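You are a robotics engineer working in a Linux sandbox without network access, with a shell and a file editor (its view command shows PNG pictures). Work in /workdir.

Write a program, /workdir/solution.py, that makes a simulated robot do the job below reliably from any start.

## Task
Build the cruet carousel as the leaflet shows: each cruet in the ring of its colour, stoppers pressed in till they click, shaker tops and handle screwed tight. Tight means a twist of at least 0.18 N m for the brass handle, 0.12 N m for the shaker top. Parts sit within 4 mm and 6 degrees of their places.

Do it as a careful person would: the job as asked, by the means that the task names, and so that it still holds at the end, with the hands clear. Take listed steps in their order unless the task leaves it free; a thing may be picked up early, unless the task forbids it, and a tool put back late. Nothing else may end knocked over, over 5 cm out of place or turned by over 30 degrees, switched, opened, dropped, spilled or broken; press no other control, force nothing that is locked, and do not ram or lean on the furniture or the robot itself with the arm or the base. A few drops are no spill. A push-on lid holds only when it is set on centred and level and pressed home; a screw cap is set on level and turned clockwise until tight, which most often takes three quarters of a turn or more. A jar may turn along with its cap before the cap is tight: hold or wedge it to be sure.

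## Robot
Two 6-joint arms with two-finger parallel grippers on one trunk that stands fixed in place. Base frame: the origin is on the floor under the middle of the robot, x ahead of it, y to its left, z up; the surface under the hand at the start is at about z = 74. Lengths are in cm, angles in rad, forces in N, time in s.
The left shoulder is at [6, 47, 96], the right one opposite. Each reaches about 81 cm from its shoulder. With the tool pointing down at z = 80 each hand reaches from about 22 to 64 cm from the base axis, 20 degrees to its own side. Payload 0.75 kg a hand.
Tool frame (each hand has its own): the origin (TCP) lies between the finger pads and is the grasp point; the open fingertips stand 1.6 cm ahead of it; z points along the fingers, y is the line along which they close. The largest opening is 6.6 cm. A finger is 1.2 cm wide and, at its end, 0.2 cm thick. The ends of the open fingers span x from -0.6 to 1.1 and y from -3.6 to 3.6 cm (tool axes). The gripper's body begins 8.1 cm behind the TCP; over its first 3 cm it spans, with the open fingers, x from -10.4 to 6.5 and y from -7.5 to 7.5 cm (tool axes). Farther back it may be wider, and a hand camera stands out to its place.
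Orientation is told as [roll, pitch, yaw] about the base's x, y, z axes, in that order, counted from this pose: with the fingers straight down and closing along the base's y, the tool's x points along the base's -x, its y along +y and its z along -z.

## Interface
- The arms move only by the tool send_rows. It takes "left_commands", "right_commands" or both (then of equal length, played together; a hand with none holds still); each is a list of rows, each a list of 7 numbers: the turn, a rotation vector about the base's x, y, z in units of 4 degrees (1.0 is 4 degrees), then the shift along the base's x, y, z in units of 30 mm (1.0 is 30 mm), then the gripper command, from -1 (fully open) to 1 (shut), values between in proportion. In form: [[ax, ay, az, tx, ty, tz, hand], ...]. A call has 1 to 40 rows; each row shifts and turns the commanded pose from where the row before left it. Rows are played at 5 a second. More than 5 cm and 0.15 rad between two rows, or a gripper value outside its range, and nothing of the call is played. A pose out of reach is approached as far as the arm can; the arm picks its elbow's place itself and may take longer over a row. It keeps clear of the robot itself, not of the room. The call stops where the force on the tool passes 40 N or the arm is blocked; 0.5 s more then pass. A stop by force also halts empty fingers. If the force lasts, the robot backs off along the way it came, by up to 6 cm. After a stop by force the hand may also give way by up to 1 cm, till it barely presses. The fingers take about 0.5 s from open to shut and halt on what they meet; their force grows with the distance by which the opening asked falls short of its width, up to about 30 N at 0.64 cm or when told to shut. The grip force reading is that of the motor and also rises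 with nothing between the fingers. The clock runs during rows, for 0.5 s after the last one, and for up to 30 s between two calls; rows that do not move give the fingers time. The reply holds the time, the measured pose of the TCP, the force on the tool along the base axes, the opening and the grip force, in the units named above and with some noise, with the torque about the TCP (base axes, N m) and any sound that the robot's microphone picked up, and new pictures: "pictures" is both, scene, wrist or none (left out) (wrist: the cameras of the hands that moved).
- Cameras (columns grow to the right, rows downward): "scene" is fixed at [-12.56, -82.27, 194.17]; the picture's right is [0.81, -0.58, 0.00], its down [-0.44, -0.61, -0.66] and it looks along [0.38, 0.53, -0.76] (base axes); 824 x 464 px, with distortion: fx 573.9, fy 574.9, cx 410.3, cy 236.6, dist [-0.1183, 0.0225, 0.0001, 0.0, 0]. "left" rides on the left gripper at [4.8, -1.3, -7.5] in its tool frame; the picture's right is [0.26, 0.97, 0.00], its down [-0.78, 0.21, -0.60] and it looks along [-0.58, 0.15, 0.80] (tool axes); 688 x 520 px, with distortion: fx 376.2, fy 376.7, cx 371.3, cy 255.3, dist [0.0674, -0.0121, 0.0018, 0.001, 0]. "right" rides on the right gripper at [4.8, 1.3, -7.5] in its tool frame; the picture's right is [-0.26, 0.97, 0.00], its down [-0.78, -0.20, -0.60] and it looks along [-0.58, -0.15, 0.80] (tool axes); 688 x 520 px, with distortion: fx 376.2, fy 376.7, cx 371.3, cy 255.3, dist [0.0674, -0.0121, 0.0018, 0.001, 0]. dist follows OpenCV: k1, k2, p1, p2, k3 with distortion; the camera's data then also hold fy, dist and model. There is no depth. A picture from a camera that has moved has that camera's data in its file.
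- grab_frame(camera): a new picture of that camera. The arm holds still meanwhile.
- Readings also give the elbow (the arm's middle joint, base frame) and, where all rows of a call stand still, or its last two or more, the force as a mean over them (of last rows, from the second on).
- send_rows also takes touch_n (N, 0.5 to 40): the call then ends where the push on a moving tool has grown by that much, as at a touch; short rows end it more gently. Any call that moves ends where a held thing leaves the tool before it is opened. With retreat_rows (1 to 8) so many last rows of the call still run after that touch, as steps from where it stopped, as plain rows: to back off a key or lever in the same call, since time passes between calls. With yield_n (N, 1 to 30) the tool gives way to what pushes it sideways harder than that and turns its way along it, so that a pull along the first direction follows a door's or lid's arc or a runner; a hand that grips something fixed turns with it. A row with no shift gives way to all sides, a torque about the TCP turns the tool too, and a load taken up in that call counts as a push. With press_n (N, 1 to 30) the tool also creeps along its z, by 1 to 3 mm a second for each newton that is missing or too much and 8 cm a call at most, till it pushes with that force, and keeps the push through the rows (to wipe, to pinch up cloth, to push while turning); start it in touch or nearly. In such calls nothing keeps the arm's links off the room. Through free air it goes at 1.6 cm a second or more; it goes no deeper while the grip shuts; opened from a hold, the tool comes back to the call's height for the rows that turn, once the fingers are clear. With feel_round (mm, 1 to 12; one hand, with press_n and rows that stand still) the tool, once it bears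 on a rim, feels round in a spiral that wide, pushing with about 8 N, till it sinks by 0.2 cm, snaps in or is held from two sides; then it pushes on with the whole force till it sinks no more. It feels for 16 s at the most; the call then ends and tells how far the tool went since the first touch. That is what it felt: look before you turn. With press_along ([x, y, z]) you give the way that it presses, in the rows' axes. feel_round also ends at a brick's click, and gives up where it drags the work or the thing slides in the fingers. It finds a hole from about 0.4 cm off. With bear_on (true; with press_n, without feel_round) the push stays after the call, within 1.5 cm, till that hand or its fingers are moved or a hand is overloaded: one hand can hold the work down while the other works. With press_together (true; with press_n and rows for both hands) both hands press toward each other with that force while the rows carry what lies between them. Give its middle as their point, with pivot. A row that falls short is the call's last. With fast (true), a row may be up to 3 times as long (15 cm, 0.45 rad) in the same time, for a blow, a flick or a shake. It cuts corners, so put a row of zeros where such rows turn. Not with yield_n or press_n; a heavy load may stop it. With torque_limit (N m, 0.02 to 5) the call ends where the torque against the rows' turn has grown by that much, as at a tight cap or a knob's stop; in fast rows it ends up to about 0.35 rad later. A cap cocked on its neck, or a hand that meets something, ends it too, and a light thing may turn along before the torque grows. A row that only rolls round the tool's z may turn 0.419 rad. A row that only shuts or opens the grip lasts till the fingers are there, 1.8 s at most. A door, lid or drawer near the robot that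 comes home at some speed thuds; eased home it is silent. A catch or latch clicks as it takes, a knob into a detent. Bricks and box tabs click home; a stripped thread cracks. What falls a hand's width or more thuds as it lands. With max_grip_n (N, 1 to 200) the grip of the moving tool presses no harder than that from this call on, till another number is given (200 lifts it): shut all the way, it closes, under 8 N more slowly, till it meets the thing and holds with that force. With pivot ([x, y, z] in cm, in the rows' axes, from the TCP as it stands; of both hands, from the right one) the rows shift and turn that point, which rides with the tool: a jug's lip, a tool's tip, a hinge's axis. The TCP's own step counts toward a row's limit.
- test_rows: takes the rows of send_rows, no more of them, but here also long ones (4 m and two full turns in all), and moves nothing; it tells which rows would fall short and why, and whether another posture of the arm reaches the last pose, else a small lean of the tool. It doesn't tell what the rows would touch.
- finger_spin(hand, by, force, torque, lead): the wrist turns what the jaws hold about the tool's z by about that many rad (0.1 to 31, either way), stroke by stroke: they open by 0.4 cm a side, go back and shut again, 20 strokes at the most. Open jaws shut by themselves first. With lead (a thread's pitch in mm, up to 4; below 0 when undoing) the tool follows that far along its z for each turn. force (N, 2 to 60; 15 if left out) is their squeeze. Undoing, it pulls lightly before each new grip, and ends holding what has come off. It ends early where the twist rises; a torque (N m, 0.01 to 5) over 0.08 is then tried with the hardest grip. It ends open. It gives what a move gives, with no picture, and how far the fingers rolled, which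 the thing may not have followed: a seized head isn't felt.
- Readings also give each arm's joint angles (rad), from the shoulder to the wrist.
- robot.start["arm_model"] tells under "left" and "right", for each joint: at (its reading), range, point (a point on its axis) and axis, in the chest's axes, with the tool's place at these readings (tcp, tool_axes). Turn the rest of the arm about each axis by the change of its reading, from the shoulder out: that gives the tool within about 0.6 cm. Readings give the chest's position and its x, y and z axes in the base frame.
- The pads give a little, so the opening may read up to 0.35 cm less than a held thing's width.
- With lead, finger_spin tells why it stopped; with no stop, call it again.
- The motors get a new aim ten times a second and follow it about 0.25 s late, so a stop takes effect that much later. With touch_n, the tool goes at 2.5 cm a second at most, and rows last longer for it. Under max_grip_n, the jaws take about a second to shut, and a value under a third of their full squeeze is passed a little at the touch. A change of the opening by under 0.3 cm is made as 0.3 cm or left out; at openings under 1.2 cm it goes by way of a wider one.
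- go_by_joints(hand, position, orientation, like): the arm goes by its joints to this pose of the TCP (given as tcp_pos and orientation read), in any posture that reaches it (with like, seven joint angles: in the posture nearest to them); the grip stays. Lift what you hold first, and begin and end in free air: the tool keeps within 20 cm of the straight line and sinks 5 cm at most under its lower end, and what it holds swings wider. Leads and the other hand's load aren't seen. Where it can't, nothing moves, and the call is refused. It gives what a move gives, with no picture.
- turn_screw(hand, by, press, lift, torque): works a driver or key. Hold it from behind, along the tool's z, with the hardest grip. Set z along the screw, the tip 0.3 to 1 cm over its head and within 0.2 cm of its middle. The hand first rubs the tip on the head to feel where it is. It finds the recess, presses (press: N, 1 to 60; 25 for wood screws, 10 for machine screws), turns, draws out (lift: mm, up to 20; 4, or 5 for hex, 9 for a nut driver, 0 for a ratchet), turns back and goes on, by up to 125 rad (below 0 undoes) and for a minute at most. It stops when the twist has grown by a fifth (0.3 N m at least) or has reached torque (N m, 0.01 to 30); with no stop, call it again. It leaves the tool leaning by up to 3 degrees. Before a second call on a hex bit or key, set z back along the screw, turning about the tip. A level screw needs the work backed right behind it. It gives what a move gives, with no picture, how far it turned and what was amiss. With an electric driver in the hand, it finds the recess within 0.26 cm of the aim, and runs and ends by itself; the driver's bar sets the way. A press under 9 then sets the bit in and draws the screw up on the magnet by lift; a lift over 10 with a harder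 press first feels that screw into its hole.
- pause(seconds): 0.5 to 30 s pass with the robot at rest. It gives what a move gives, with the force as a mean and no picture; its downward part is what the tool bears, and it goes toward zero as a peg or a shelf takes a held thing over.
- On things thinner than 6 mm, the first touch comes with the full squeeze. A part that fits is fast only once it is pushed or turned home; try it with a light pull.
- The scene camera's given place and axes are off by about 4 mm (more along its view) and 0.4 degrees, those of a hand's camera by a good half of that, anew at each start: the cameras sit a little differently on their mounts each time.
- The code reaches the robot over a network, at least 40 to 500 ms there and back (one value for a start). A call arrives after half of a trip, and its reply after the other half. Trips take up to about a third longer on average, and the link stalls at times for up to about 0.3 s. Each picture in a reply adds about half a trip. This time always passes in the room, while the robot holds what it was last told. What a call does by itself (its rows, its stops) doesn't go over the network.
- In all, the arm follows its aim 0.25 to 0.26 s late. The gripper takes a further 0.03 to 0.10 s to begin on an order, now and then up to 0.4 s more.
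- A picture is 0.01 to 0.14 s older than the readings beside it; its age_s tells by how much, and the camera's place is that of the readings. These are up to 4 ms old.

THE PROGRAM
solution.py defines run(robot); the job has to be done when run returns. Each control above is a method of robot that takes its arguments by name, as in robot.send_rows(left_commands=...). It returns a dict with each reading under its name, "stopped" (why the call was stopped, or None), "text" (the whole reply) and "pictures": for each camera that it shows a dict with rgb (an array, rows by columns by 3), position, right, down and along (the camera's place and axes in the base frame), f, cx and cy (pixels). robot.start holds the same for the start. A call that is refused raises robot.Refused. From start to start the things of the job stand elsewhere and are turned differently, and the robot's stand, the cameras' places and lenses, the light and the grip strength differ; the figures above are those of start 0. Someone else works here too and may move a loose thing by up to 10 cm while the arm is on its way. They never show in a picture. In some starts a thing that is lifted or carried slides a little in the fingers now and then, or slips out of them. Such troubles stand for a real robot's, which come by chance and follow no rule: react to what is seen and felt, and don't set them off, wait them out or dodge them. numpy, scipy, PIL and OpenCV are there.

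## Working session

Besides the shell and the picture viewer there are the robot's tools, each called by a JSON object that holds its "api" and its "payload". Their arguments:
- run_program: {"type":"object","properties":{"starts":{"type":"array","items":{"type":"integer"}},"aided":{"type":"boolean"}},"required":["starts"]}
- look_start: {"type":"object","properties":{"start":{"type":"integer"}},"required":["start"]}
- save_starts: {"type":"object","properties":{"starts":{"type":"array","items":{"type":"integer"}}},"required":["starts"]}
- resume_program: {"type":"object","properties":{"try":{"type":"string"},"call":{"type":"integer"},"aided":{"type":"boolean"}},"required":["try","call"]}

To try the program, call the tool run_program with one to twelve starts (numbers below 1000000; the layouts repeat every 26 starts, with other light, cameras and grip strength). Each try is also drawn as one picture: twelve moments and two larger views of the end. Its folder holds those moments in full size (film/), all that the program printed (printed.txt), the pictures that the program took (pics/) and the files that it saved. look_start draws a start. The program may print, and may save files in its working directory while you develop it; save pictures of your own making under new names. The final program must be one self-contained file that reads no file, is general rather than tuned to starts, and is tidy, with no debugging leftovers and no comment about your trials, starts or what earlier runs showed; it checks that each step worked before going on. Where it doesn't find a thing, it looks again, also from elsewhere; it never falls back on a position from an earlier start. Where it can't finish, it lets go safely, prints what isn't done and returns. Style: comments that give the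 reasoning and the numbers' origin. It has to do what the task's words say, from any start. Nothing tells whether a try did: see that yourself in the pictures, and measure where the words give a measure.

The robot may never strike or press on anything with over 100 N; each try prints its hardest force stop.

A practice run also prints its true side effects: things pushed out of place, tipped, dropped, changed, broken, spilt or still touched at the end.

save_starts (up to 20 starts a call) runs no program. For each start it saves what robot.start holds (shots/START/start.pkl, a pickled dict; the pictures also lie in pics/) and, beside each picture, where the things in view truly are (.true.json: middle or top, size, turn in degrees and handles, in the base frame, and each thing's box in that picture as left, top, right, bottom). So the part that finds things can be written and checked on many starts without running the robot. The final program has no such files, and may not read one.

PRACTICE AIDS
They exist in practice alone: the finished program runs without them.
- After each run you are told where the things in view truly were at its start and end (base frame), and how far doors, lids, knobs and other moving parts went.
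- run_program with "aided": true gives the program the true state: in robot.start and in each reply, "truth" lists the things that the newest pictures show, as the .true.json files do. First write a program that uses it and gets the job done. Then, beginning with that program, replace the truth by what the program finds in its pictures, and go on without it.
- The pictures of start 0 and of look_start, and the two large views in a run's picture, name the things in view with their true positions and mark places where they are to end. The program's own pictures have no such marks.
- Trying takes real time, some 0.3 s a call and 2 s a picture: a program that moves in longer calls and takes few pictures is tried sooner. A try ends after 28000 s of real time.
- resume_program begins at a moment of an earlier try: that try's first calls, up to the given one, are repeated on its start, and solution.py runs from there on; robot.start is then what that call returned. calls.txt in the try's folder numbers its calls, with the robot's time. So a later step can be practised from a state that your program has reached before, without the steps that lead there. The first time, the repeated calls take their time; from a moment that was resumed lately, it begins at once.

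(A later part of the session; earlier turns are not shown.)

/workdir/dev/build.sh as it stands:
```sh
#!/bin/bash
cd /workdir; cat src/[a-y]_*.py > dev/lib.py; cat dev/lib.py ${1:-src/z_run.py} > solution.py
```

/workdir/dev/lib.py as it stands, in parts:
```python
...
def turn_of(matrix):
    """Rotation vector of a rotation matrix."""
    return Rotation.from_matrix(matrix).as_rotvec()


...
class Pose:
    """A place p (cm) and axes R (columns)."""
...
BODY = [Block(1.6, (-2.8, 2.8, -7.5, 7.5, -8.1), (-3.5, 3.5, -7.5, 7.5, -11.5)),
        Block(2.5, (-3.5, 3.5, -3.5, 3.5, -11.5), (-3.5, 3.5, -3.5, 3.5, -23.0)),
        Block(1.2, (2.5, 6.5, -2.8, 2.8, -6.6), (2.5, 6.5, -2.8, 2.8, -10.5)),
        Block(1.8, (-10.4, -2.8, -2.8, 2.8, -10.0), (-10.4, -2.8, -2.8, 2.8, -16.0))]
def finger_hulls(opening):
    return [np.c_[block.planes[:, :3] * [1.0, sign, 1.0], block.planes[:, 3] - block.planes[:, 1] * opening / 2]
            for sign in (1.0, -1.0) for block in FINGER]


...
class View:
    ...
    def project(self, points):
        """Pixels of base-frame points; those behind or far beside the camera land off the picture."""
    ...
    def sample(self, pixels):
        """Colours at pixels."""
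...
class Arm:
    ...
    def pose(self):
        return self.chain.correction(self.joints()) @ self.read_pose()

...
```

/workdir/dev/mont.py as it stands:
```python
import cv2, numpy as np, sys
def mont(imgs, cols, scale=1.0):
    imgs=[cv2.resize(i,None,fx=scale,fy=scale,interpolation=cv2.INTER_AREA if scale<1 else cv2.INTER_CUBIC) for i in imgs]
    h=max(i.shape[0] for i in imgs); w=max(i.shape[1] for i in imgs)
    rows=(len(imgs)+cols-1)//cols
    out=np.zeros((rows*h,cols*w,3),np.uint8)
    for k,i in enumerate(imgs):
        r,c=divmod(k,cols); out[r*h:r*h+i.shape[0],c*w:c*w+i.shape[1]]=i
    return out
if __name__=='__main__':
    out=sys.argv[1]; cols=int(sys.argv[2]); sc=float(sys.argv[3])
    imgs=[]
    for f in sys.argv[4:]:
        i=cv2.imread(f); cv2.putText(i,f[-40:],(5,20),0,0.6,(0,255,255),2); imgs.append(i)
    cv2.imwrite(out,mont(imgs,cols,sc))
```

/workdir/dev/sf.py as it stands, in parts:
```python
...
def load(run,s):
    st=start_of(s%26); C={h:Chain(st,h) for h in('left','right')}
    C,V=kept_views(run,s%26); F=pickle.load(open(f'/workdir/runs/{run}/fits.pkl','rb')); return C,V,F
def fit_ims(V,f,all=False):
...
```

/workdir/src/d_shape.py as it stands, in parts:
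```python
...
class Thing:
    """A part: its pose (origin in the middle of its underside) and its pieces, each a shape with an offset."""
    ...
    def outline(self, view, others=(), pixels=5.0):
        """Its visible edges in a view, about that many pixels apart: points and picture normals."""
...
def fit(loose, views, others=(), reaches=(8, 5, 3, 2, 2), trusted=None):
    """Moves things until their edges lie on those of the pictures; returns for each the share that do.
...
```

```bash
cd /workdir; for f in ex6 ex7 ex8 ex9 ex11 ex13 ex14; do echo "#### $f"; cat dev/$f.py; done
```

```text
#### ex6
SURVEY = [(40, 46, 30, 0.0, -0.1), (57, 47, 31, 0.4, 0.15), (53, 33, 31, 0.9, 0.35), (37, 24, 28, 0.5, -0.2),
          (63, 27, 33, -0.2, 0.25), (36, 36, 28, -0.6, -0.25), (46, 28, 29, -1.0, 0.0), (52, 18, 31, -1.5, 0.35),
          (64, 6, 42, -0.5, 0.6), (49, 4, 31, -0.8, 0.25), (36, 6, 31, -1.1, 0.1), (58, 14, 36, 0.0, 0.4)]
def run(robot):
    link=Link(robot); A={h:Arm(link,h) for h in('left','right')}
    for k in range(len(SURVEY)):
        rows={}
        for h,s in(('left',1),('right',-1)):
            x,y,d,yaw,lean=SURVEY[k if s>0 else -1-k]
            a=A[h]; g=a.facing(np.array([x,s*y,TABLE]),d,s*yaw,lean)
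            rows[a]=a.rows_for(a.path_through([g],4.5))
        st=link.send(rows)
        if st or 'reach' in link.reply['text']: print(link.reply['text'])
        for h in A: keep(A[h].look(),'s',h)
    dump(); print('t',link.reply['t'])
    # approach test
    rng=np.random.default_rng(1); A['left'].move(Pose([25,35,100],attitude(0))); a=A['right']; out=[]
    for k in range(4):
        T=np.array([rng.uniform(32,50),rng.uniform(-45,-5),90]); g=Pose(T,attitude(a.bearing(T)+rng.uniform(-.7,.7),rng.choice([0,.35])))
        if a.joints_for(g) is None: continue
        es=[]
        for i in range(4):
            e=a.approach(g); es.append(np.r_[10*e[:3],np.degrees(e[3:])]); out.append((k,i,np.degrees(a.joints_for(g)-a.joints()),es[-1]))
        g2=g.shifted(-UP*1.5); a.move(g2,pace=.5); e=a.pose().twist_to(g2); out.append((k,4,np.degrees(a.joints_for(g2)-a.joints()),np.r_[10*e[:3],np.degrees(e[3:])]))
    pickle.dump(out,open('out.pkl','wb'))
#### ex7
def run(robot):
    try: go(robot)
    finally: dump()
def go(robot):
    link=Link(robot); B=cached(link,1); T=B.things; L,R=B.left,B.right; foot=T['foot']
    TAG[0]='drag'
    lean,f1,f2=plan(B,R,foot,foot.pose.p+[-4,-3,0],1,skip=())
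    pick(B,R,foot,lean,f1,lift=False)
    p=R.pose()
    for d in([-1,0,0],[-3,-1,0],[-6,-2.5,0]):
        R.move(p.shifted(d),pace=.6); say(R,'drag')
    R.move(R.pose().shifted([0,0,.01]))
    foot.pose=held_pose(R); foot.pose.p[2]=TABLE; R.set_opening(3); R.held=None; R.move(B.clear_above(R,R.pose()),pace=1.5)
    print(B.look(R,{foot:(1,1,0,0,0,0)}),foot.pose.p)
    TAG[0]='cage'; cage=T['cage']; seat=lambda: foot.pose.p+UP*1.55
    B.watch(L,foot.pose.p+UP*6)
    lean,f1,f2=plan(B,R,cage,seat(),10,skip=(foot,))
    B.observer=None; pick(B,R,cage,lean,f1); B.observer=L
    Rr=(f2@grip_pose('cage',lean)).R
    align(B,R,foot,(.3,.3,0,0,0,0),seat,Rr,9.2,7.8)
    for z in(6,4.5,2,.5,-.2): lower(R,seat(),Rr,z)
    let_go(B,R)
#### ex8
def go(robot):
    B=resumed(robot,'010_start1'); T=B.things; L,R=B.left,B.right; foot=T['foot']; cage=T['cage']
    B.fixtures=np.r_[B.fixtures,[[27.1,y,1.6,75.05] for y in np.arange(14,39,1.)]]
    park(B,R)
    for k in range(6):
        TAG[0]=f'ball{k}'; t=T[f'ball{k}']; seat=lambda: cage.pose.apply(cage.pieces[k+1][1])
        lean,f1,f2=plan(B,L,t,seat()+UP*.6,3); pick(B,L,t,lean,f1,20); Rr=(f2@grip_pose('ball',lean)).R
        align(B,L,cage,(.2,.2,0,0,0,.05),seat,Rr,2.5,.6,looks=1)
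        let_go(B,L,(.2,.2,.4,0,0,0)); print('  vs seat',10*(t.pose.p-seat())); t.pose=Pose(seat())
    TAG[0]='platter'; t=T['platter']; seat=lambda: foot.pose.p+UP*3.55
    B.watch(R,foot.pose.p+UP*6); B.observer=None
    lean,f1,f2=plan(B,L,t,seat(),8,skip=(foot,)); pick(B,L,t,lean,f1); B.observer=R; Rr=(f2@grip_pose('platter',lean)).R
    align(B,L,foot,(.3,.3,0,0,0,0),seat,Rr,7.2,5.8)
    for z in(4,2.5,.5,-.2): lower(L,seat(),Rr,z)
    let_go(B,L)
    TAG[0]='collar'; t=T['collar']; seat=lambda: foot.pose.p+UP*6.88; B.observer=None
    lean,f1,f2=plan(B,L,t,seat(),4,skip=(foot,)); pick(B,L,t,lean,f1); B.observer=R; Rr=(f2@grip_pose('collar',lean)).R
    align(B,L,foot,(.1,.1,0,0,0,0),seat,Rr,3.8,2.45)
    for z in(1.5,.5,-.2): lower(L,seat(),Rr,z)
    let_go(B,L)
    TAG[0]='handle'; t=T['handle']; seat=lambda: foot.pose.p+UP*7.68; B.observer=None
    lean,f1,f2=plan(B,L,t,seat(),3,skip=(foot,)); pick(B,L,t,lean,f1); B.observer=R; Rr=(f2@grip_pose('handle',lean)).R
    align(B,L,foot,(.1,.1,0,0,0,0),seat,Rr,3.0,1.65)
    for z in(1.0,.5,0,-.4): lower(L,seat(),Rr,z)
    print(B.look(L,{t:(.1,.1,.3,.03,.03,0)}),miss(L,seat()))
#### ex9
def go(robot):
    B=resumed(robot,'011_start1'); T=B.things; L,R=B.left,B.right; foot=T['foot']; t=T['handle']; B.observer=R
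    for n in('foot','cage','platter','collar'): T[n].pose.p[:2]=31.98,-5.78
    T['collar'].pose=Pose([31.98,-5.78,80.88]); stack=[T[n] for n in('platter','foot','collar')]
    TAG[0]='handle'; seat=lambda: foot.pose.p+UP*7.68; Rr=L.pose().R
    L.move(L.pose().shifted(UP*4.5))
    align(B,L,[(stack,(.2,.2,0,0,0,.05))],seat,Rr,1.47)
    dip(L,seat(),.9); dip(L,seat(),.4); dip(L,seat(),0)
    print(sh(B.look(L,[([t],(.1,.1,.3,.03,.03,0))])),miss(L,seat()))
    lower(L,seat(),Rr,miss(L,seat())[2]/10)
    let_go(B,L)
    B.watch(L,foot.pose.p+UP*10)
    fr=Pose(t.pose.p,turn(UP*R.bearing(t.pose.p)))
    pick(B,R,t,0,fr,lift=False)
#### ex11
def stack_of(T): return [T[n] for n in('platter','foot','collar')]
def go(robot):
    B=resumed(robot,'014_start1'); T=B.things; L,R=B.left,B.right; foot=T['foot']; t=T['handle']; B.observer=L; link=B.link
    TAG[0]='screw'; R.held=None
    def height():
        r=B.look(R,[([t],(.03,.03,.3,0,0,0)),(stack_of(T),(.05,.05,.05,0,0,.03))],(8,5,3,2,2)); return '%.2f (%.2f)'%(10*(t.pose.p[2]-T['collar'].pose.p[2]-.8),r[t])
    def roll(a,n,**o):
        q0=R.joints()[5]; link.send({R:[row(np.r_[0,0,0,0,0,a/n],R.grip)]*n+[row(np.zeros(6),R.grip)]*2},**o); return np.degrees(R.joints()[5]-q0)
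    print('h',height())
    R.set_opening(3.6); roll(1.5,4)
    for k in range(12):
        R.set_opening(0,max_grip_n=200); d=roll(-3.0,8,torque_limit=.15); st=link.reply['stopped']
        print(k,'turned %.0f'%d,R.reading('ft_torque'),R.reading('wrist_force'),R.opening,extra(R),'h',height())
        if st: break
        R.set_opening(3.6); roll(3.0,8)
    for k in range(6):
        d=roll(-.05,1); print('more %.1f'%d,R.reading('ft_torque'),R.reading('wrist_force'),R.opening,extra(R))
    print('h',height())
#### ex13
def go(robot):
    B=resumed(robot,'017_start1'); T=B.things; L,R=B.left,B.right; foot=T['foot']; pl=T['platter']; link=B.link
    stack=[T[n] for n in('platter','foot','collar','handle')]
    link.send({R:[row(np.r_[0,0,0,0,0,.37],R.grip)]*8}); R.move(B.clear_above(R,R.pose())); B.observer=L; TAG[0]='rings'
    v=[R.look(),L.look()]; print(sh(fit([(stack,(.1,.1,0,0,0,.1))],v,T.values())))
    cols=[pl.colour(v,T.values(),k+1) for k in range(5)]; print(cols); k0=int(np.argmin(np.sum(cols,axis=1)))
    for i,n in sorted(enumerate(('soy','vinegar','chilli','salt','pepper')),key=lambda x:'pcsv'.find(x[1][0])):
        TAG[0]=n; t=T[n]; seat=lambda: pl.pose.apply(pl.pieces[(k0+i)%5+1][1]+UP*1.03); B.observer=None
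        lean,f1,f2=plan(B,R,t,seat(),3); pick(B,R,t,lean,f1); B.observer=L; Rr=(f2@grip_pose(n,lean)).R
        align(B,R,[(stack,(.1,.1,0,0,0,.1))],seat,Rr,.77,tol=.16)
        lower(R,seat(),Rr,-.25); let_go(B,R,(.15,.15,.1,.02,.02,0)); print('  vs seat',10*(t.pose.p-seat())); stack.append(t)
    for n,host,z,entry in(('lid','chilli',4.12,.68),('stopper0','soy',6.72,.9)):
        TAG[0]=n; t=T[n]; h=T[host]; seat=lambda: h.pose.apply(UP*z); B.observer=None
        lean,f1,f2=plan(B,R,t,seat(),3,skip=(h,)); pick(B,R,t,lean,f1); B.observer=L; Rr=(f2@grip_pose(t.kind,lean)).R
        align(B,R,[(stack,(.1,.1,0,0,0,.1)),([h],(.06,.06,0,0,0,0))],seat,Rr,entry,tol=.1)
        for zz in(entry-.5,-.2): lower(R,seat(),Rr,zz)
        print(sh(B.look(R,[([t],(.1,.1,.2,.03,.03,0)),([h],(.1,.1,0,.02,.02,0))])),miss(R,seat()))
        if n=='lid': let_go(B,R); stack.append(t)
#### ex14
def go(robot):
    link=Link(robot); s=1 if np.allclose(robot.start["right_tcp_pos"],START1,atol=.1) else 24; print(s)
    B=cached(link,s); a=B.right; f=B.things['foot'].pose.p
    a.grip=1.; g=Pose(f+6.8*heading(a.bearing(f)+math.pi)+UP*(1.55+1.6),attitude(a.bearing(f),0)); print(a.reach_left(g))
    a.approach(g.shifted(UP*.5),via=[g.shifted(UP*14)]); a.move(g.shifted(-UP*.8),pace=.3); q=a.joints(); c=np.zeros(6); out=[]
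    J=a.chain.jacobian(q); rng=np.random.default_rng(0)
    base=np.linalg.solve(J,np.r_[-.5*heading(a.bearing(f))-UP,0,0,0])
    seq=[base*k for k in(0,.3,.6,.9,1.2,.9,.6,.9)]+[base*.9+np.radians(np.eye(6)[j]*m*k) for j,m in enumerate((.5,.6,.9,1.5,1.2,1.5)) for k in(1,.5,0,-.5,-1,0)]
    for d in seq:
        link.send({a:[row(J@(d-c),1)]+[row(np.zeros(6),1)]*3}); c=d
        out.append((d,a.joints()-q,a.chain.jacobian(a.joints()),a.reading('wrist_force'),a.reading('ft_torque'),link.reply.get('right_mean force')))
    pickle.dump(out,open('out.pkl','wb')); print(link.reply['text'])
    a.move(g.shifted(UP*3))
START1=pickle.load(open('/workdir/shots/1/start.pkl','rb'))['right_tcp_pos']
```

```bash
cd /workdir; for f in tools mkcache t16 sf zz stiff; do echo "#### $f"; cat dev/$f.py; done
```

```text
#### tools
import sys,pickle,time; sys.path.insert(0,'/workdir/dev')
from lib import *
from mont import mont
np.set_printoptions(precision=2,suppress=True,linewidth=200)
def rd_pose(r,h): return Pose(r[h+'_tcp_pos'],Rotation.from_euler('xyz',r[h+'_orientation']).as_matrix()@TOOL_DOWN)
def start_of(s): return pickle.load(open(f'/workdir/shots/{s}/start.pkl','rb'))
def old_views(run,chains,tags=None):
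    V=[]
    for tag,r in pickle.load(open(f'/workdir/runs/{run}/log.pkl','rb')):
        if tags and tag not in tags: continue
        for h,p in r['pictures'].items():
            v=View(p,chains[h],np.array(r[h+'_joint angles'])[Chain.JOINTS],rd_pose(r,h),r[h+'_grip_width']); v.h=h; v.tag=tag; v.truth=r.get('truth'); V.append(v)
    return V
def bright(rgb,g=0.7): return np.ascontiguousarray((255*(rgb[:,:,::-1]/255.)**g).astype(np.uint8))
def kept_views(run,s,chains=None):
    st=start_of(s); C=chains or {h:Chain(st,h) for h in('left','right')}; V=[]
    for d in pickle.load(open(f'/workdir/runs/{run}/views.pkl','rb')):
        if chains is None: C[d['side']].errors=np.r_[d['errors'],np.zeros(5)][:17]
        R=d['read'][1]
        pic=dict(rgb=d['rgb'],position=d['read'][0],right=R[:,0],down=R[:,1],along=R[:,2],f=d['focal'][0],fy=d['focal'][1],cx=d['centre'][0],cy=d['centre'][1],dist=d['dist'])
        v=View(pic,C[d['side']],d['q'],Pose(*d['tool']),d['opening']); v.h=d['side']; v.tag=d['tag']; V.append(v)
    return C,V
def upright(im): return np.ascontiguousarray(im[::-1,::-1])
import json,glob,os
NAMES={'carousel foot':'foot','ball cage':'cage','steel ball':'ball','bamboo platter':'platter','brass collar':'collar','soy bottle':'soy','vinegar bottle':'vinegar','chilli pot':'chilli','chilli pot lid':'lid','salt shaker':'salt','pepper shaker':'pepper','brass handle':'handle'}
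def truth_of(s):
    T={}
    for f in glob.glob(f'/workdir/shots/{s%26}/pics/*.true.json'):
        for t in json.load(open(f))['things']: T.setdefault(NAMES.get(t['name'],t['name']),set()).add(tuple(t['centre'][:2]))
    return T
def survey(s,run='009'):
    C,V=kept_views(f'{run}_start{s}',s); f=f'/workdir/runs/{run}_start{s}/tracks.pkl'
    for c in C.values(): c.errors[:]=0
    for v in V: v.update()
    if not os.path.exists(f): pickle.dump(feature_tracks(V),open(f,'wb'))
    tr=pickle.load(open(f,'rb')); sh=calibrate(V,list(C.values()),tr)
    return C,V,tr,sh
SS=[0,1,3,4,9,10,18,19,20,24]
def stage3(s,run='009'):
    st=start_of(s%26); C={h:Chain(st,h) for h in('left','right')}
    E,KK=pickle.load(open(f'/workdir/runs/{run}_start{s}/stage3.pkl','rb'))
    for h in C: C[h].errors,C[h].white=E[h]
    return C,kept_views(f'{run}_start{s}',s%26,C)[1],[Thing(k,Pose(p,R)) for k,p,R in KK]
def overlay(v,things,g=.7):
    im=bright(v.rgb,g)
    for t in things:
        for q in v.project(t.outline(v,things,4.)[0]): cv2.circle(im,(int(round(q[0])),int(round(q[1]))),0,(255,0,255),-1)
    return upright(im)
def mosaic(V,low,high,z,cell=.1):
    ch=Chart(V,low,high,cell); tot=np.zeros((len(ch.xs),len(ch.ys),3),np.float32); cnt=np.zeros(tot.shape[:2],np.float32); cov=cnt.copy()
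    for v in V:
        d=ch.from_above(v,z)
        if d:
            p,c,w=d; P=ch.points(z)[p]; r=v.pose.p-P; cov[p]+=w; w=w*(r[...,2]/np.linalg.norm(r,axis=-1))**30
            tot[p]+=c/v.chain.white*220*w[...,None]; cnt[p]+=w
    im=np.clip(tot/np.maximum(cnt,1e-20)[...,None],0,255).astype(np.uint8)
    return upright(bright(im,.8)),cov[::-1,::-1]
def zoom(v,c,half,out=300,things=(),g=.7):
    uv=v.project(np.array(c)[None])[0]; s=half*v.focal[0]/v.pose.local(c)[2]
    k=out/(2*s); M=np.array([[-k,0,out/2+k*uv[0]],[0,-k,out/2+k*uv[1]]])
    im=cv2.warpAffine(bright(v.rgb,g),M,(out,out),flags=cv2.INTER_CUBIC)
    for t in things:
        for q in v.project(t.outline(v,things,3.0)[0])@M[:,:2].T+M[:,2]: cv2.circle(im,(int(round(q[0])),int(round(q[1]))),1,(255,0,255),-1)
    return im
#### mkcache
from tools import *
for s in map(int,sys.argv[1:]):
    C,V,K=stage3(s); K=K[:3]; N=[t.kind for t in K]
    ch=Chart(V,(15,-66),(84,64))
    for k,n in(('chilli',1),('salt',2),('soy',2),('handle',1),('lid',1),('top',2),('collar',1),('stopper',2),('ball',6)):
        L=[]
        for t in candidates(ch,k,TRAY,K,n+4):
            sh=fit([([t],(.3,.3,0,0,0,0))],V,K,(4,2,2))[t]; L.append((sh,t))
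        L.sort(key=lambda x:-x[0]); L=L[:n]
        if k in('salt','soy'): L.sort(key=lambda x:x[1].colour(V,K)[0])
        for i,(sh,t) in enumerate(L):
            name={'salt':['pepper','salt'],'soy':['soy','vinegar']}[k][i] if k in('salt','soy') else k+(str(i) if n>1 else '')
            K.append(t); N.append(name); print(name,t.pose.p,'%.2f'%sh)
    pickle.dump(({h:(c.errors,c.white) for h,c in C.items()},[(n,n if t.kind in('salt','soy') else t.kind,t.pose.p,t.pose.R) for n,t in zip(N,K)]),open(f'cache{s}.pkl','wb'))
#### t16
from tools import *
ims=[]
for s in SS:
    C,V,tr,sh=survey(s); T=truth_of(s); t1=time.time()
    for c in C.values(): c.white=np.percentile(np.concatenate([v.smooth[::6,::6].reshape(-1,3) for v in V if v.chain is c]),98,axis=0)
    ch=Chart(V,(15,-66),(84,64)); K=[]
    for k in('foot','cage','platter'): K+=candidates(ch,k,TABLE if k=='foot' else TRAY,K,1)
    for k,n in(('chilli',1),('salt',2),('collar',1)): K+=candidates(ch,k,TRAY,K,n)
    for t in K: fit(t,V,K,(.5,.5,0,0,0,.05),(6,4,3))
    sh=calibrate(V,list(C.values()),tr,K,6)
    T['salt']|=T['pepper']
    P=np.array([t.pose.p[:2] for t in K]); Q=np.array([min(T[t.kind],key=lambda q:np.hypot(*(q-t.pose.p[:2]))) for t in K])
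    d=P-Q; A=np.zeros((len(P),2,3)); A[:,0,0]=A[:,1,1]=1; A[:,0,2]=-P[:,1]; A[:,1,2]=P[:,0]-45; x=np.linalg.lstsq(A.reshape(-1,3),d.ravel(),rcond=None)[0]
    print(s,'gauge',x*[10,10,57],'rest mm',np.round(10*(d.ravel()-A.reshape(-1,3)@x),1),'%.2f'%sh,'%.1f s'%(time.time()-t1))
    for c in C.values(): print('    ',np.degrees(c.errors[:6]),c.errors[6:9],np.degrees(c.errors[9:12]),c.errors[12:15],np.degrees(c.errors[15:]))
    pickle.dump(({h:(c.errors,c.white) for h,c in C.items()},[(t.kind,t.pose.p,t.pose.R) for t in K]),open(f'/workdir/runs/009_start{s}/stage3.pkl','wb'))
#### sf
"""sf.py run start i j k ... : overlays of fits"""
from tools import *
def load(run,s):
    st=start_of(s%26); C={h:Chain(st,h) for h in('left','right')}
    C,V=kept_views(run,s%26); F=pickle.load(open(f'/workdir/runs/{run}/fits.pkl','rb')); return C,V,F
def fit_ims(V,f,all=False):
    n,k,T=f; TT=[Thing(kd,Pose(p,R)) for kd,p,R,_ in T]; out=[]
    for v in V[n-k:n]:
        im=bright(v.rgb,.7)
        for t,x in zip(TT,T):
            if x[3] or all:
                for q in v.project(t.outline(v,TT,5.)[0]): cv2.circle(im,(int(round(q[0])),int(round(q[1]))),1,(255,0,255) if x[3] else (255,255,0),-1)
        im=upright(im); cv2.putText(im,f'{n} {v.h[0]} {v.tag}',(5,20),0,.6,(0,255,255),2); out.append(im)
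    return out
if __name__=='__main__':
    run=sys.argv[1]; s=int(run.split('start')[1]); C,V,F=load(run,s)
    if len(sys.argv)==2:
        print(' | '.join(f"{i}:{V[f[0]-1].tag}:"+','.join(x[0] for x in f[2] if x[3]) for i,f in enumerate(F))); sys.exit()
    ims=[im for i in sys.argv[2:] for im in fit_ims(V,F[int(i)])]
    M=mont(ims,2 if len(ims)<=4 else 3)
    if M.shape[1]>1500: M=cv2.resize(M,None,fx=1500/M.shape[1],fy=1500/M.shape[1],interpolation=cv2.INTER_AREA)
    cv2.imwrite('/workdir/v/a.png',M)
#### zz
"""zz.py run half i j ..: zooms round the first fitted thing"""
from sf import *
run=sys.argv[1]; C,V,F=load(run,int(run.split('start')[1])); ims=[]; half=float(sys.argv[2])
for i in sys.argv[3:]:
    n,k,T=F[int(i.rstrip('x'))]; TT=[Thing(kd,Pose(p,R)) for kd,p,R,_ in T]; A=[t for t,x in zip(TT,T) if x[3]]
    for v in V[n-k:n]:
        c=A[0].pose.p+UP*.3; im=zoom(v,c,half,375); 
        if i[-1]!='x':
            uv=v.project(c[None])[0]; kk=375/(2*half*v.focal[0]/v.pose.local(c)[2])
            for t in A:
                for q in 187.5-(v.project(t.outline(v,TT,3.)[0])-uv)*kk: cv2.circle(im,(int(round(q[0])),int(round(q[1]))),1,(255,0,255),-1)
        ims.append(im)
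cv2.imwrite('/workdir/v/a.png',mont(ims,4))
#### stiff
from tools import *
def leads(run,s,side):
    LOG=pickle.load(open(f'/workdir/runs/{run}/log.pkl','rb')); ch=Chain(start_of(s%26),side); c=None; out=[]; seg=0
    for name,k,r in LOG:
        if side+'_tcp_pos' not in r: continue
        P=rd_pose(r,side); q=ch.solve(P)
        if q is None: c=None; continue
        if c is None or r['stopped'] or name in('finger_spin',) or 'press_n' in k: c=P; seg+=1
        elif name=='send_rows':
            for x in k.get(side+'_commands',[]): c=c.moved(np.r_[np.array(x[3:6])*3,np.radians(np.array(x[:3])*4)])
        qc=ch.solve(c)
        if qc is None or name!='send_rows' or side+'_commands' not in k: continue
        J=ch.jacobian(q); tau=J[:3].T@np.array(r[side+'_wrist_force'])/100+J[3:].T@np.array(r[side+'_ft_torque'])
        out.append(np.r_[seg,np.degrees(qc-q),tau,r[side+'_wrist_force']])
    return np.array(out)
if __name__=='__main__':
    X=leads(sys.argv[1],int(sys.argv[1].split('start')[1]),sys.argv[2])
    for x in X: print(int(x[0]),x[1:7],x[7:13],x[13:])
```

View /workdir/start0/pics/000_scene.png

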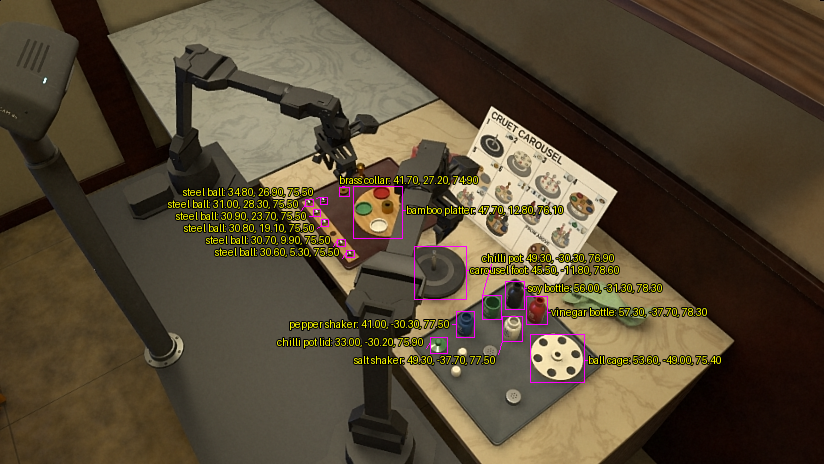

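```bash
cd /workdir/dev; cat > t27.py <<'E'
from tools import *
O=pickle.load(open('../runs/020_start1/out.pkl','rb'))
for d,dq,J,F,T,M in O:
    tau=J[:3].T@np.array(F)/100+J[3:].T@np.array(T)
    print(np.degrees(d-dq),'dq',np.degrees(dq),'tau',tau,'F',F,'dx',10*(J[:3]@dq))
E
python t27.py; tail -1 ../runs/019_start1/calls.txt
```

```text
[-0.01 -0.01  0.02 -0.   -0.01 -0.01] dq [ 0.01  0.01 -0.02  0.    0.01  0.01] tau [-0.05 -7.04  1.73  0.01  3.76  0.03] F [-10.2, -14.5, 22.6] dx [-0.   0.1  0. ]
[-0.05  0.11  0.51  0.14 -0.62 -0.13] dq [ 0.05  0.02 -0.04 -0.14  0.02  0.13] tau [ 0.29 -9.24  0.06  0.14  3.68  0.03] F [-9.2, -11.8, 27.2] dx [0.1 0.1 0. ]
[-0.04  0.38  0.71  0.15 -0.8  -0.13] dq [ 0.04 -0.12  0.24 -0.14 -0.4   0.12] tau [ -0.18 -10.99  -1.34   0.06   3.47   0.06] F [-7.2, -10.6, 30.6] dx [0.2 0.1 0. ]
[-0.04  0.63  0.94  0.16 -1.05 -0.14] dq [ 0.04 -0.23  0.47 -0.15 -0.75  0.12] tau [ -0.08 -12.88  -1.72   0.03   3.9    0.01] F [-8.3, -12.0, 35.6] dx [ 0.2   0.1  -0.09]
[-0.21  0.79  1.35  0.17 -1.45 -0.09] dq [ 0.21 -0.27  0.54 -0.15 -0.95  0.07] tau [-0.21 -0.94  0.18 -0.07  0.58  0.  ] F [-0.7, -1.8, 3.2] dx [-0.71  1.2  -0.09]
[-0.26  0.67  0.88  0.3  -1.04 -0.21] dq [ 0.25 -0.28  0.53 -0.29 -0.77  0.19] tau [0.11 0.58 0.92 0.08 0.28 0.03] F [-1.7, -1.9, -0.7] dx [-1.01  0.7   0.01]
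[-0.22  0.48  0.53  0.29 -1.01 -0.22] dq [ 0.22 -0.22  0.42 -0.28 -0.19  0.21] tau [-0.08  1.07  1.76 -0.02  0.71 -0.02] F [-2.4, -3.8, -0.9] dx [-1.6 -0.6  0.1]
[-0.2   0.62  1.11  0.3  -1.56 -0.16] dq [ 0.2  -0.23  0.3  -0.29 -0.24  0.14] tau [ 0.08 -0.28 -0.24  0.02  0.09 -0.01] F [0.3, 0.7, 0.8] dx [-0.9  0.1  0.6]
[ 0.31  0.67  1.01  0.03 -1.4   0.3 ] dq [ 0.19 -0.28  0.41 -0.02 -0.41 -0.32] tau [ 0.06 -0.42 -0.11 -0.02  0.18 -0.02] F [-0.1, 0.0, 1.3] dx [-1.4   0.49  0.6 ]
[ 0.08  0.65  1.06  0.02 -1.42  0.2 ] dq [ 0.17 -0.25  0.35 -0.01 -0.38 -0.23] tau [-0.   -0.1   0.28 -0.06  0.29 -0.02] F [-0.5, -0.8, 0.8] dx [-1.2  0.6  0.6]
[-0.14  0.63  1.09  0.03 -1.44  0.35] dq [ 0.14 -0.24  0.32 -0.02 -0.37 -0.37] tau [0.43 0.2  0.27 0.16 0.21 0.03] F [-1.0, 0.3, 0.0] dx [-0.9  0.5  0.6]
[-0.11  0.62  1.08  0.03 -1.42  0.23] dq [-0.14 -0.23  0.33 -0.01 -0.38 -0.25] tau [0.31 0.09 0.81 0.17 0.41 0.04] F [-2.3, -1.9, 0.6] dx [ 0.9 -0.8  0.5]
[-0.15  0.6   1.11  0.03 -1.42  0.26] dq [-0.35 -0.21  0.31 -0.02 -0.38 -0.29] tau [ 0.14 -0.45 -0.2   0.11 -0.03  0.01] F [-0.4, 0.0, 0.9] dx [ 2.29 -1.71  0.4 ]
[ 0.26  0.62  1.06  0.16 -1.4  -0.13] dq [-0.26 -0.23  0.35 -0.14 -0.41  0.11] tau [-0.15  0.05 -0.1   0.06 -0.09  0.05] F [0.4, 0.2, -0.3] dx [ 1.89 -1.61  0.4 ]
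[ 0.25  1.25  0.89  0.16 -0.97 -0.14] dq [-0.25 -0.26  0.52 -0.15 -0.83  0.12] tau [-0.44 -3.03 -2.45 -0.1  -0.42  0.02] F [2.9, 2.5, 5.7] dx [ 2.09 -1.21 -0.09]
[ 0.24  0.96  0.88  0.16 -0.96 -0.15] dq [-0.24 -0.27  0.54 -0.15 -0.84  0.13] tau [-0.25 -1.08 -1.16  0.02 -0.41  0.05] F [1.6, 1.5, 1.5] dx [ 1.99 -1.21 -0.09]
[ 0.23  0.68  0.91  0.15 -1.43 -0.16] dq [-0.23 -0.29  0.5  -0.14 -0.38  0.13] tau [-0.44  0.92  1.96 -0.07  0.9   0.06] F [-2.5, -4.9, -0.2] dx [ 1.19 -2.2   0.3 ]
[ 0.22  0.39  0.92  0.17 -1.39  0.11] dq [-0.22 -0.3   0.49 -0.15 -0.42 -0.13] tau [ 0.37  0.35 -0.09  0.11 -0.08  0.  ] F [0.0, 1.4, -0.9] dx [ 1.29 -2.    0.4 ]
[ 0.21  0.06  1.08  0.17 -1.51  0.1 ] dq [-0.21 -0.27  0.33 -0.15 -0.29 -0.12] tau [ 0.1   1.32  1.78 -0.04  0.63 -0.05] F [-2.5, -3.3, -1.6] dx [ 1.49 -1.5   0.8 ]
[ 0.21  0.68  1.05  0.17 -1.05  0.04] dq [-0.21 -0.29  0.36 -0.16 -0.76 -0.06] tau [-0.13 -0.11  0.39  0.05  0.19  0.04] F [-0.9, -1.6, 0.6] dx [ 2.4  -0.31  0.81]
[ 0.21  0.65  1.76  0.16 -1.23 -0.01] dq [-0.21 -0.26  0.55 -0.15 -0.58 -0.01] tau [-0.46 -2.74 -3.16 -0.13 -1.19 -0.01] F [4.4, 4.4, 3.5] dx [ 1.19 -1.9  -0.2 ]
[ 0.19  0.69  1.24  0.15 -1.37 -0.08] dq [-0.19 -0.3   0.62 -0.14 -0.43  0.06] tau [-0.12 -1.17 -1.02  0.04 -0.12  0.01] F [1.3, 1.4, 2.3] dx [ 0.59 -2.5  -0.1 ]
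[ 0.2   0.68  0.85  0.16 -1.24 -0.08] dq [-0.2  -0.29  0.56 -0.14 -0.56  0.06] tau [-0.32 -1.15 -1.16 -0.17 -0.21 -0.06] F [2.1, 1.5, 2.1] dx [ 1.09 -1.9   0.  ]
[ 0.17  0.67  0.59  0.16 -1.09 -0.11] dq [-0.17 -0.28  0.37 -0.15 -0.72  0.09] tau [-0.25  0.37  1.58 -0.12  0.99  0.01] F [-2.3, -4.1, 1.2] dx [ 2.   -0.3   0.71]
[ 0.15  0.63  1.06  0.17 -1.39 -0.13] dq [-0.15 -0.24 -0.54 -0.16 -0.42  0.11] tau [-0.13  0.35  2.05 -0.07  1.17 -0.01] F [-3.7, -5.7, 1.5] dx [4.79 3.77 4.16]
[ 0.21  0.65  0.91  0.02 -0.88  0.02] dq [-0.21 -0.26  0.5  -0.01 -0.92 -0.04] tau [-0.45 -1.51 -1.99 -0.18 -0.68 -0.01] F [3.5, 3.2, 1.9] dx [ 1.8  -0.41  0.01]
[ 0.11  0.65  0.88  0.2  -0.88  0.08] dq [-0.11 -0.26  0.53  1.31 -0.92 -0.11] tau [-0.46  0.66  1.17 -0.25  0.42 -0.03] F [-1.0, -3.3, -0.6] dx [-1.85  2.   -0.05]
[ 0.1   0.71  0.84 -0.04 -1.14  0.11] dq [-0.11 -0.32  0.58  0.8  -0.67 -0.13] tau [-0.37  0.81  1.83 -0.1   0.83  0.02] F [-2.4, -4.7, -0.1] dx [-1.38  0.4   0.22]
[ 0.05  0.72  0.83 -0.34 -0.91  0.19] dq [-0.05 -0.33  0.58  0.35 -0.89 -0.22] tau [-0.14  0.04 -0.21  0.02 -0.03  0.05] F [0.8, 0.8, -0.1] dx [-0.29  0.49  0.21]
[ 0.06  0.66  0.95 -0.22 -1.04  0.07] dq [-0.06 -0.27  0.47 -0.52 -0.77 -0.09] tau [-0.34 -0.38 -0.44 -0.07 -0.2   0.02] F [1.0, 0.2, 0.4] dx [ 1.79 -0.79  0.21]
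[ 0.05  0.69  0.91 -0.09 -1.03  0.06] dq [-0.05 -0.3   0.5  -1.4  -0.77 -0.08] tau [-0.55  0.05  0.23 -0.16  0.2   0.03] F [0.6, -1.1, 0.3] dx [ 3.68 -2.26  0.35]
[ 0.06  0.71  0.79  0.24 -0.88  0.14] dq [-0.06 -0.32  0.62 -0.23 -0.92 -0.16] tau [-0.07 -0.1   0.13 -0.05  0.14  0.01] F [-0.2, -0.5, 0.5] dx [ 0.99 -0.6   0.01]
[ 0.06  0.64  0.95  0.23 -1.02  0.13] dq [-0.06 -0.25  0.46 -0.22  0.42 -0.16] tau [-0.01  0.31  0.73  0.05  0.29  0.02] F [-1.3, -1.8, -0.1] dx [-1.3  -3.7   0.21]
[ 0.03  0.66  0.92  0.24 -1.1   0.11] dq [-0.03 -0.27  0.49 -0.22 -0.11 -0.13] tau [-0.17 -0.26 -0.31 -0.12  0.   -0.03] F [0.9, 0.5, 0.6] dx [-0.5 -2.2  0.2]
[ 0.    0.68  0.9   0.31 -1.46  0.04] dq [-0.   -0.29  0.52 -0.29 -0.34 -0.06] tau [-0.11  0.26  1.41 -0.12  1.01 -0.07] F [-2.0, -3.5, 1.5] dx [-0.1 -1.6  0.2]
[ 0.03  0.68  0.95  0.17 -1.02  0.04] dq [-0.03 -0.29  0.47 -0.16 -1.38 -0.06] tau [-0.26  0.22  0.6  -0.08  0.24 -0.02] F [-0.6, -1.9, 0.0] dx [2.09 1.7  0.34]
[ 0.02  0.65  0.96  0.18 -1.15  0.03] dq [-0.02 -0.26  0.45 -0.16 -1.85 -0.05] tau [ 0.18 -0.64 -0.84  0.06 -0.2   0.02] F [0.9, 2.0, 1.0] dx [2.99 3.1  0.18]
[ 0.03  0.69  0.89  0.17 -0.89  0.04] dq [-0.03 -0.3   0.53 -0.15 -0.91 -0.06] tau [-0.2  -0.35 -0.59 -0.07 -0.41 -0.02] F [1.0, 0.6, -0.1] dx [0.89 0.1  0.21]
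[ 0.04  0.64  0.98  0.1  -1.04 -0.02] dq [-0.04 -0.25  0.44 -0.09 -0.76  1.5 ] tau [-0.06  0.33 -0.02  0.   -0.24 -0.  ] F [0.3, 0.2, -1.2] dx [0.8  0.1  0.21]
[ 0.    0.68  0.92  0.25 -0.96 -0.72] dq [-0.01 -0.28  0.5  -0.24 -0.84  1.45] tau [-0.12 -0.35 -0.15  0.04 -0.11  0.05] F [-0.1, -0.4, 0.5] dx [0.89 0.   0.21]
[ 0.02  0.67  0.95  0.29 -1.05 -0.56] dq [-0.02 -0.28  0.46 -0.28 -0.76  0.54] tau [-0.    0.29 -0.09  0.09 -0.28  0.06] F [0.2, 0.5, -1.2] dx [ 0.99 -0.2   0.31]
[ 0.02  0.67  0.92  0.04 -1.02 -0.13] dq [-0.02 -0.28  0.49 -0.03 -0.78 -0.64] tau [-0.23 -0.69 -1.5  -0.11 -0.66 -0.01] F [2.9, 3.2, 0.2] dx [0.4  0.1  0.21]
[ 0.02  0.66  0.94  0.07 -1.04 -0.21] dq [-0.02 -0.27  0.47 -0.06 -0.76 -1.31] tau [-0.44  0.33  1.02 -0.05  0.46  0.07] F [-1.2, -3.1, 0.2] dx [0.5  0.1  0.21]
[ 0.05  0.67  0.95  0.02 -1.05  0.14] dq [-0.05 -0.28  0.46 -0.01 -0.76 -0.16] tau [0.43 0.2  0.37 0.2  0.12 0.02] F [-1.4, -0.3, -0.2] dx [0.6  0.1  0.31]
515 763.4 s grab_frame
```

```bash
cd /workdir; cat >> src/d_shape.py <<'E'


def shift_grid(first, second, reach, step):
    """Twists that shift along two directions by up to reach."""
    ticks = np.arange(-round(reach / step), round(reach / step) + 1) * step
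    return np.array([np.r_[a * first + b * second, 0, 0, 0] for a in ticks for b in ticks if math.hypot(a, b) <= reach])


def scan(things, twists, views, others=()):
    """Tries things at many small motions about the first one's origin, and makes the one that matches best.

    This finds the right edges where fit, which goes to the nearest ones, would settle on wrong ones.
    """
    origin, others = things[0].pose.p, list(dict.fromkeys([*things, *others]))
    turns = Rotation.from_rotvec(twists[:, 3:]).as_matrix()
    score = np.zeros(len(twists))
    for view in views:
        points, normals = (np.concatenate(part) for part in zip(*[thing.outline(view, others, 8.0) for thing in things]))
        if len(points):
            pixels = view.project((points - origin) @ turns.transpose(0, 2, 1) + origin + twists[:, None, :3])
            across, along = (np.sum((np.sqrt(view.sample(pixels + d) + 15) - np.sqrt(view.sample(pixels - d) + 15)) ** 2, axis=-1)
                             for d in (1.3 * normals, normals[:, ::-1] * [1.3, -1.3]))
            score += (across / (across + 3 * along + 0.3)).sum(axis=1)
    size = np.linalg.norm(twists, axis=1)
    best = np.argmax((score + 1) * (1 - 0.06 * (size / size.max()) ** 2))  # in a tie, the smaller motion
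    for thing in things:
        thing.pose = Pose(origin + twists[best, :3] + turns[best] @ (thing.pose.p - origin), turns[best] @ thing.pose.R)
E
dev/build.sh /dev/null; cd dev; python sf.py 019_start1; cat > t28.py <<'E'
from sf import *
run='019_start1'; C,V,F=load(run,1)
X,Y=np.eye(3)[:2]
for i in map(int,sys.argv[1:]):
    n,k,T=F[i]; TT=[Thing(kd,Pose(p,R)) for kd,p,R,_ in T]; vs=V[n-k:n]
    if k==2: vs[1].other_hands.append((vs[0].tool, finger_hulls(vs[0].opening) + [b.planes for b in BODY]))
    pl=[t for t in TT if t.kind=='platter'][0]; riders=[t for t in TT if t.kind in('soy','vinegar','chilli','salt','pepper','lid') and np.hypot(*(t.pose.p-pl.pose.p)[:2])<8]
    R0=pl.pose.R; t0=time.time()
    scan([pl]+riders,np.outer(np.arange(-.4,.4,.008),[0,0,0,0,0,1]),vs,TT); print(i,'spin',np.degrees(turn_of(pl.pose.R@R0.T)),'%.2f s'%(time.time()-t0))
    r=fit([([pl]+riders,(.1,.1,0,0,0,.03))],vs,TT,(4,3,2),vs[0]); print({t.kind:round(x,2) for t,x in r.items()},pl.pose.p)
    for t in riders:
        p0=t.pose.p; t0=time.time(); scan([t],shift_grid(X,Y,.6,.07),vs,TT); p1=t.pose.p; r=fit([([t],(.1,.1,0,.01,.01,0))],vs,TT,(3,2,2),vs[0])
        print('  ',t.kind,10*(p1-p0),10*(t.pose.p-p0),'%.2f'%r[t],'r=%.2f'%np.hypot(*(t.pose.p-pl.pose.p)[:2]),'%.2f s'%(time.time()-t0))
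    ims=fit_ims(V,(n,k,[(t.kind,t.pose.p,t.pose.R,t in [pl]+riders) for t in TT]))
cv2.imwrite('../v/a.png',mont(ims,2))
E
```

```text
0:rings:platter,foot,collar,handle | 1:pepper:pepper | 2:pepper:pepper | 3:pepper:pepper,platter,foot,collar,handle | 4:pepper:pepper | 5:chilli:chilli | 6:chilli:chilli | 7:chilli:chilli,platter,foot,collar,handle,pepper | 8:chilli:chilli | 9:soy:soy | 10:soy:soy | 11:soy:soy,platter,foot,collar,handle,pepper,chilli | 12:soy:soy | 13:salt:salt | 14:salt:salt | 15:salt:salt,platter,foot,collar,handle,pepper,chilli,soy | 16:salt:salt | 17:vinegar:vinegar | 18:vinegar:vinegar | 19:vinegar:vinegar,platter,foot,collar,handle,pepper,chilli,soy,salt | 20:vinegar:vinegar | 21:lid:lid | 22:lid:lid | 23:lid:lid,platter,foot,collar,handle,pepper,chilli,soy,salt,vinegar | 24:lid:lid,chilli | 25:lid:lid | 26:stopper0:stopper | 27:stopper0:stopper | 28:stopper0:stopper,platter,foot,collar,handle,pepper,chilli,soy,salt,vinegar,lid | 29:stopper0:stopper,soy
```

```bash
cd /workdir/dev; python t28.py 23 25 29 28
```

```text
23 spin [0. 0. 0.] 0.04 s
{'platter': np.float64(0.35), 'lid': np.float64(0.46), 'pepper': np.float64(0.22), 'chilli': np.float64(0.48), 'soy': np.float64(0.0), 'salt': np.float64(0.3), 'vinegar': np.float64(0.28)} [32.11 -5.66 77.58]
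   lid [0. 0. 0.] [-0.01 -0.03  0.  ] 0.47 r=6.57 0.03 s
   pepper [-1.4  1.4  0. ] [-1.41  1.26  0.  ] 0.33 r=6.53 0.01 s
   chilli [0. 0. 0.] [-0.18 -0.33  0.  ] 0.51 r=6.78 0.02 s
   soy [0. 0. 0.] [0. 0. 0.] 0.00 r=6.75 0.01 s
   salt [-0.7  3.5  0. ] [-0.52  3.39  0.  ] 0.49 r=6.90 0.02 s
   vinegar [1.4 0.7 0. ] [1.06 0.67 0.  ] 0.38 r=6.84 0.02 s
25 spin [ 0.    0.   -2.29] 0.04 s
{'platter': np.float64(0.37), 'lid': np.float64(0.28), 'chilli': np.float64(0.31), 'pepper': np.float64(0.2), 'salt': np.float64(0.19), 'soy': np.float64(0.0), 'vinegar': np.float64(0.33)} [32.09 -5.71 77.58]
   lid [0. 0. 0.] [-0.11  0.12  0.  ] 0.30 r=6.76 0.03 s
   chilli [ 0.7 -0.7  0. ] [ 1.11 -0.39  0.  ] 0.41 r=6.72 0.02 s
   pepper [ 0.7 -2.1  0. ] [ 0.82 -2.23  0.  ] 0.14 r=6.82 0.01 s
   salt [0.  2.1 0. ] [0.27 2.   0.  ] 0.46 r=6.84 0.02 s
   soy [0.7 3.5 0. ] [0.34 3.4  0.  ] 0.20 r=6.62 0.02 s
   vinegar [0.7 0.7 0. ] [0.4  0.47 0.  ] 0.26 r=6.78 0.02 s
29 spin [-0.  0.  0.] 0.04 s
{'platter': np.float64(0.36), 'soy': np.float64(0.5), 'chilli': np.float64(0.29), 'pepper': np.float64(0.36), 'salt': np.float64(0.23), 'vinegar': np.float64(0.3), 'lid': np.float64(0.34)} [32.08 -5.68 77.58]
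   soy [0. 0. 0.] [-0.07 -0.02  0.  ] 0.52 r=6.78 0.03 s
   chilli [ 2.1 -3.5  0. ] [ 2.41 -4.13  0.  ] 0.43 r=6.32 0.02 s
   pepper [ 0.7 -0.7  0. ] [ 0.65 -0.93  0.  ] 0.44 r=6.70 0.01 s
   salt [ 1.4 -1.4  0. ] [ 1.41 -1.38  0.  ] 0.51 r=6.76 0.01 s
   vinegar [0.7 2.1 0. ] [0.46 1.87 0.  ] 0.32 r=6.87 0.02 s
   lid [0.7 0.  0. ] [ 0.55 -0.18  0.  ] 0.46 r=6.71 0.02 s
28 spin [ 0.    0.   -2.29] 0.04 s
{'platter': np.float64(0.45), 'pepper': np.float64(0.27), 'chilli': np.float64(0.23), 'soy': np.float64(0.3), 'salt': np.float64(0.34), 'vinegar': np.float64(0.34), 'lid': np.float64(0.2)} [32.08 -5.71 77.58]
   pepper [-0.7 -0.7  0. ] [-0.54 -0.78  0.  ] 0.45 r=6.71 0.01 s
   chilli [ 0.  -2.8  0. ] [-0.22 -2.67  0.  ] 0.34 r=6.56 0.02 s
   soy [-0.7 -2.1  0. ] [-1.44 -2.04  0.  ] 0.49 r=6.78 0.02 s
   salt [0.7 0.7 0. ] [0.66 0.51 0.  ] 0.51 r=6.82 0.01 s
   vinegar [0.  1.4 0. ] [0.02 1.41 0.  ] 0.39 r=6.81 0.02 s
   lid [-0.7  0.7  0. ] [-1.03  0.55  0.  ] 0.47 r=6.84 0.02 s
```

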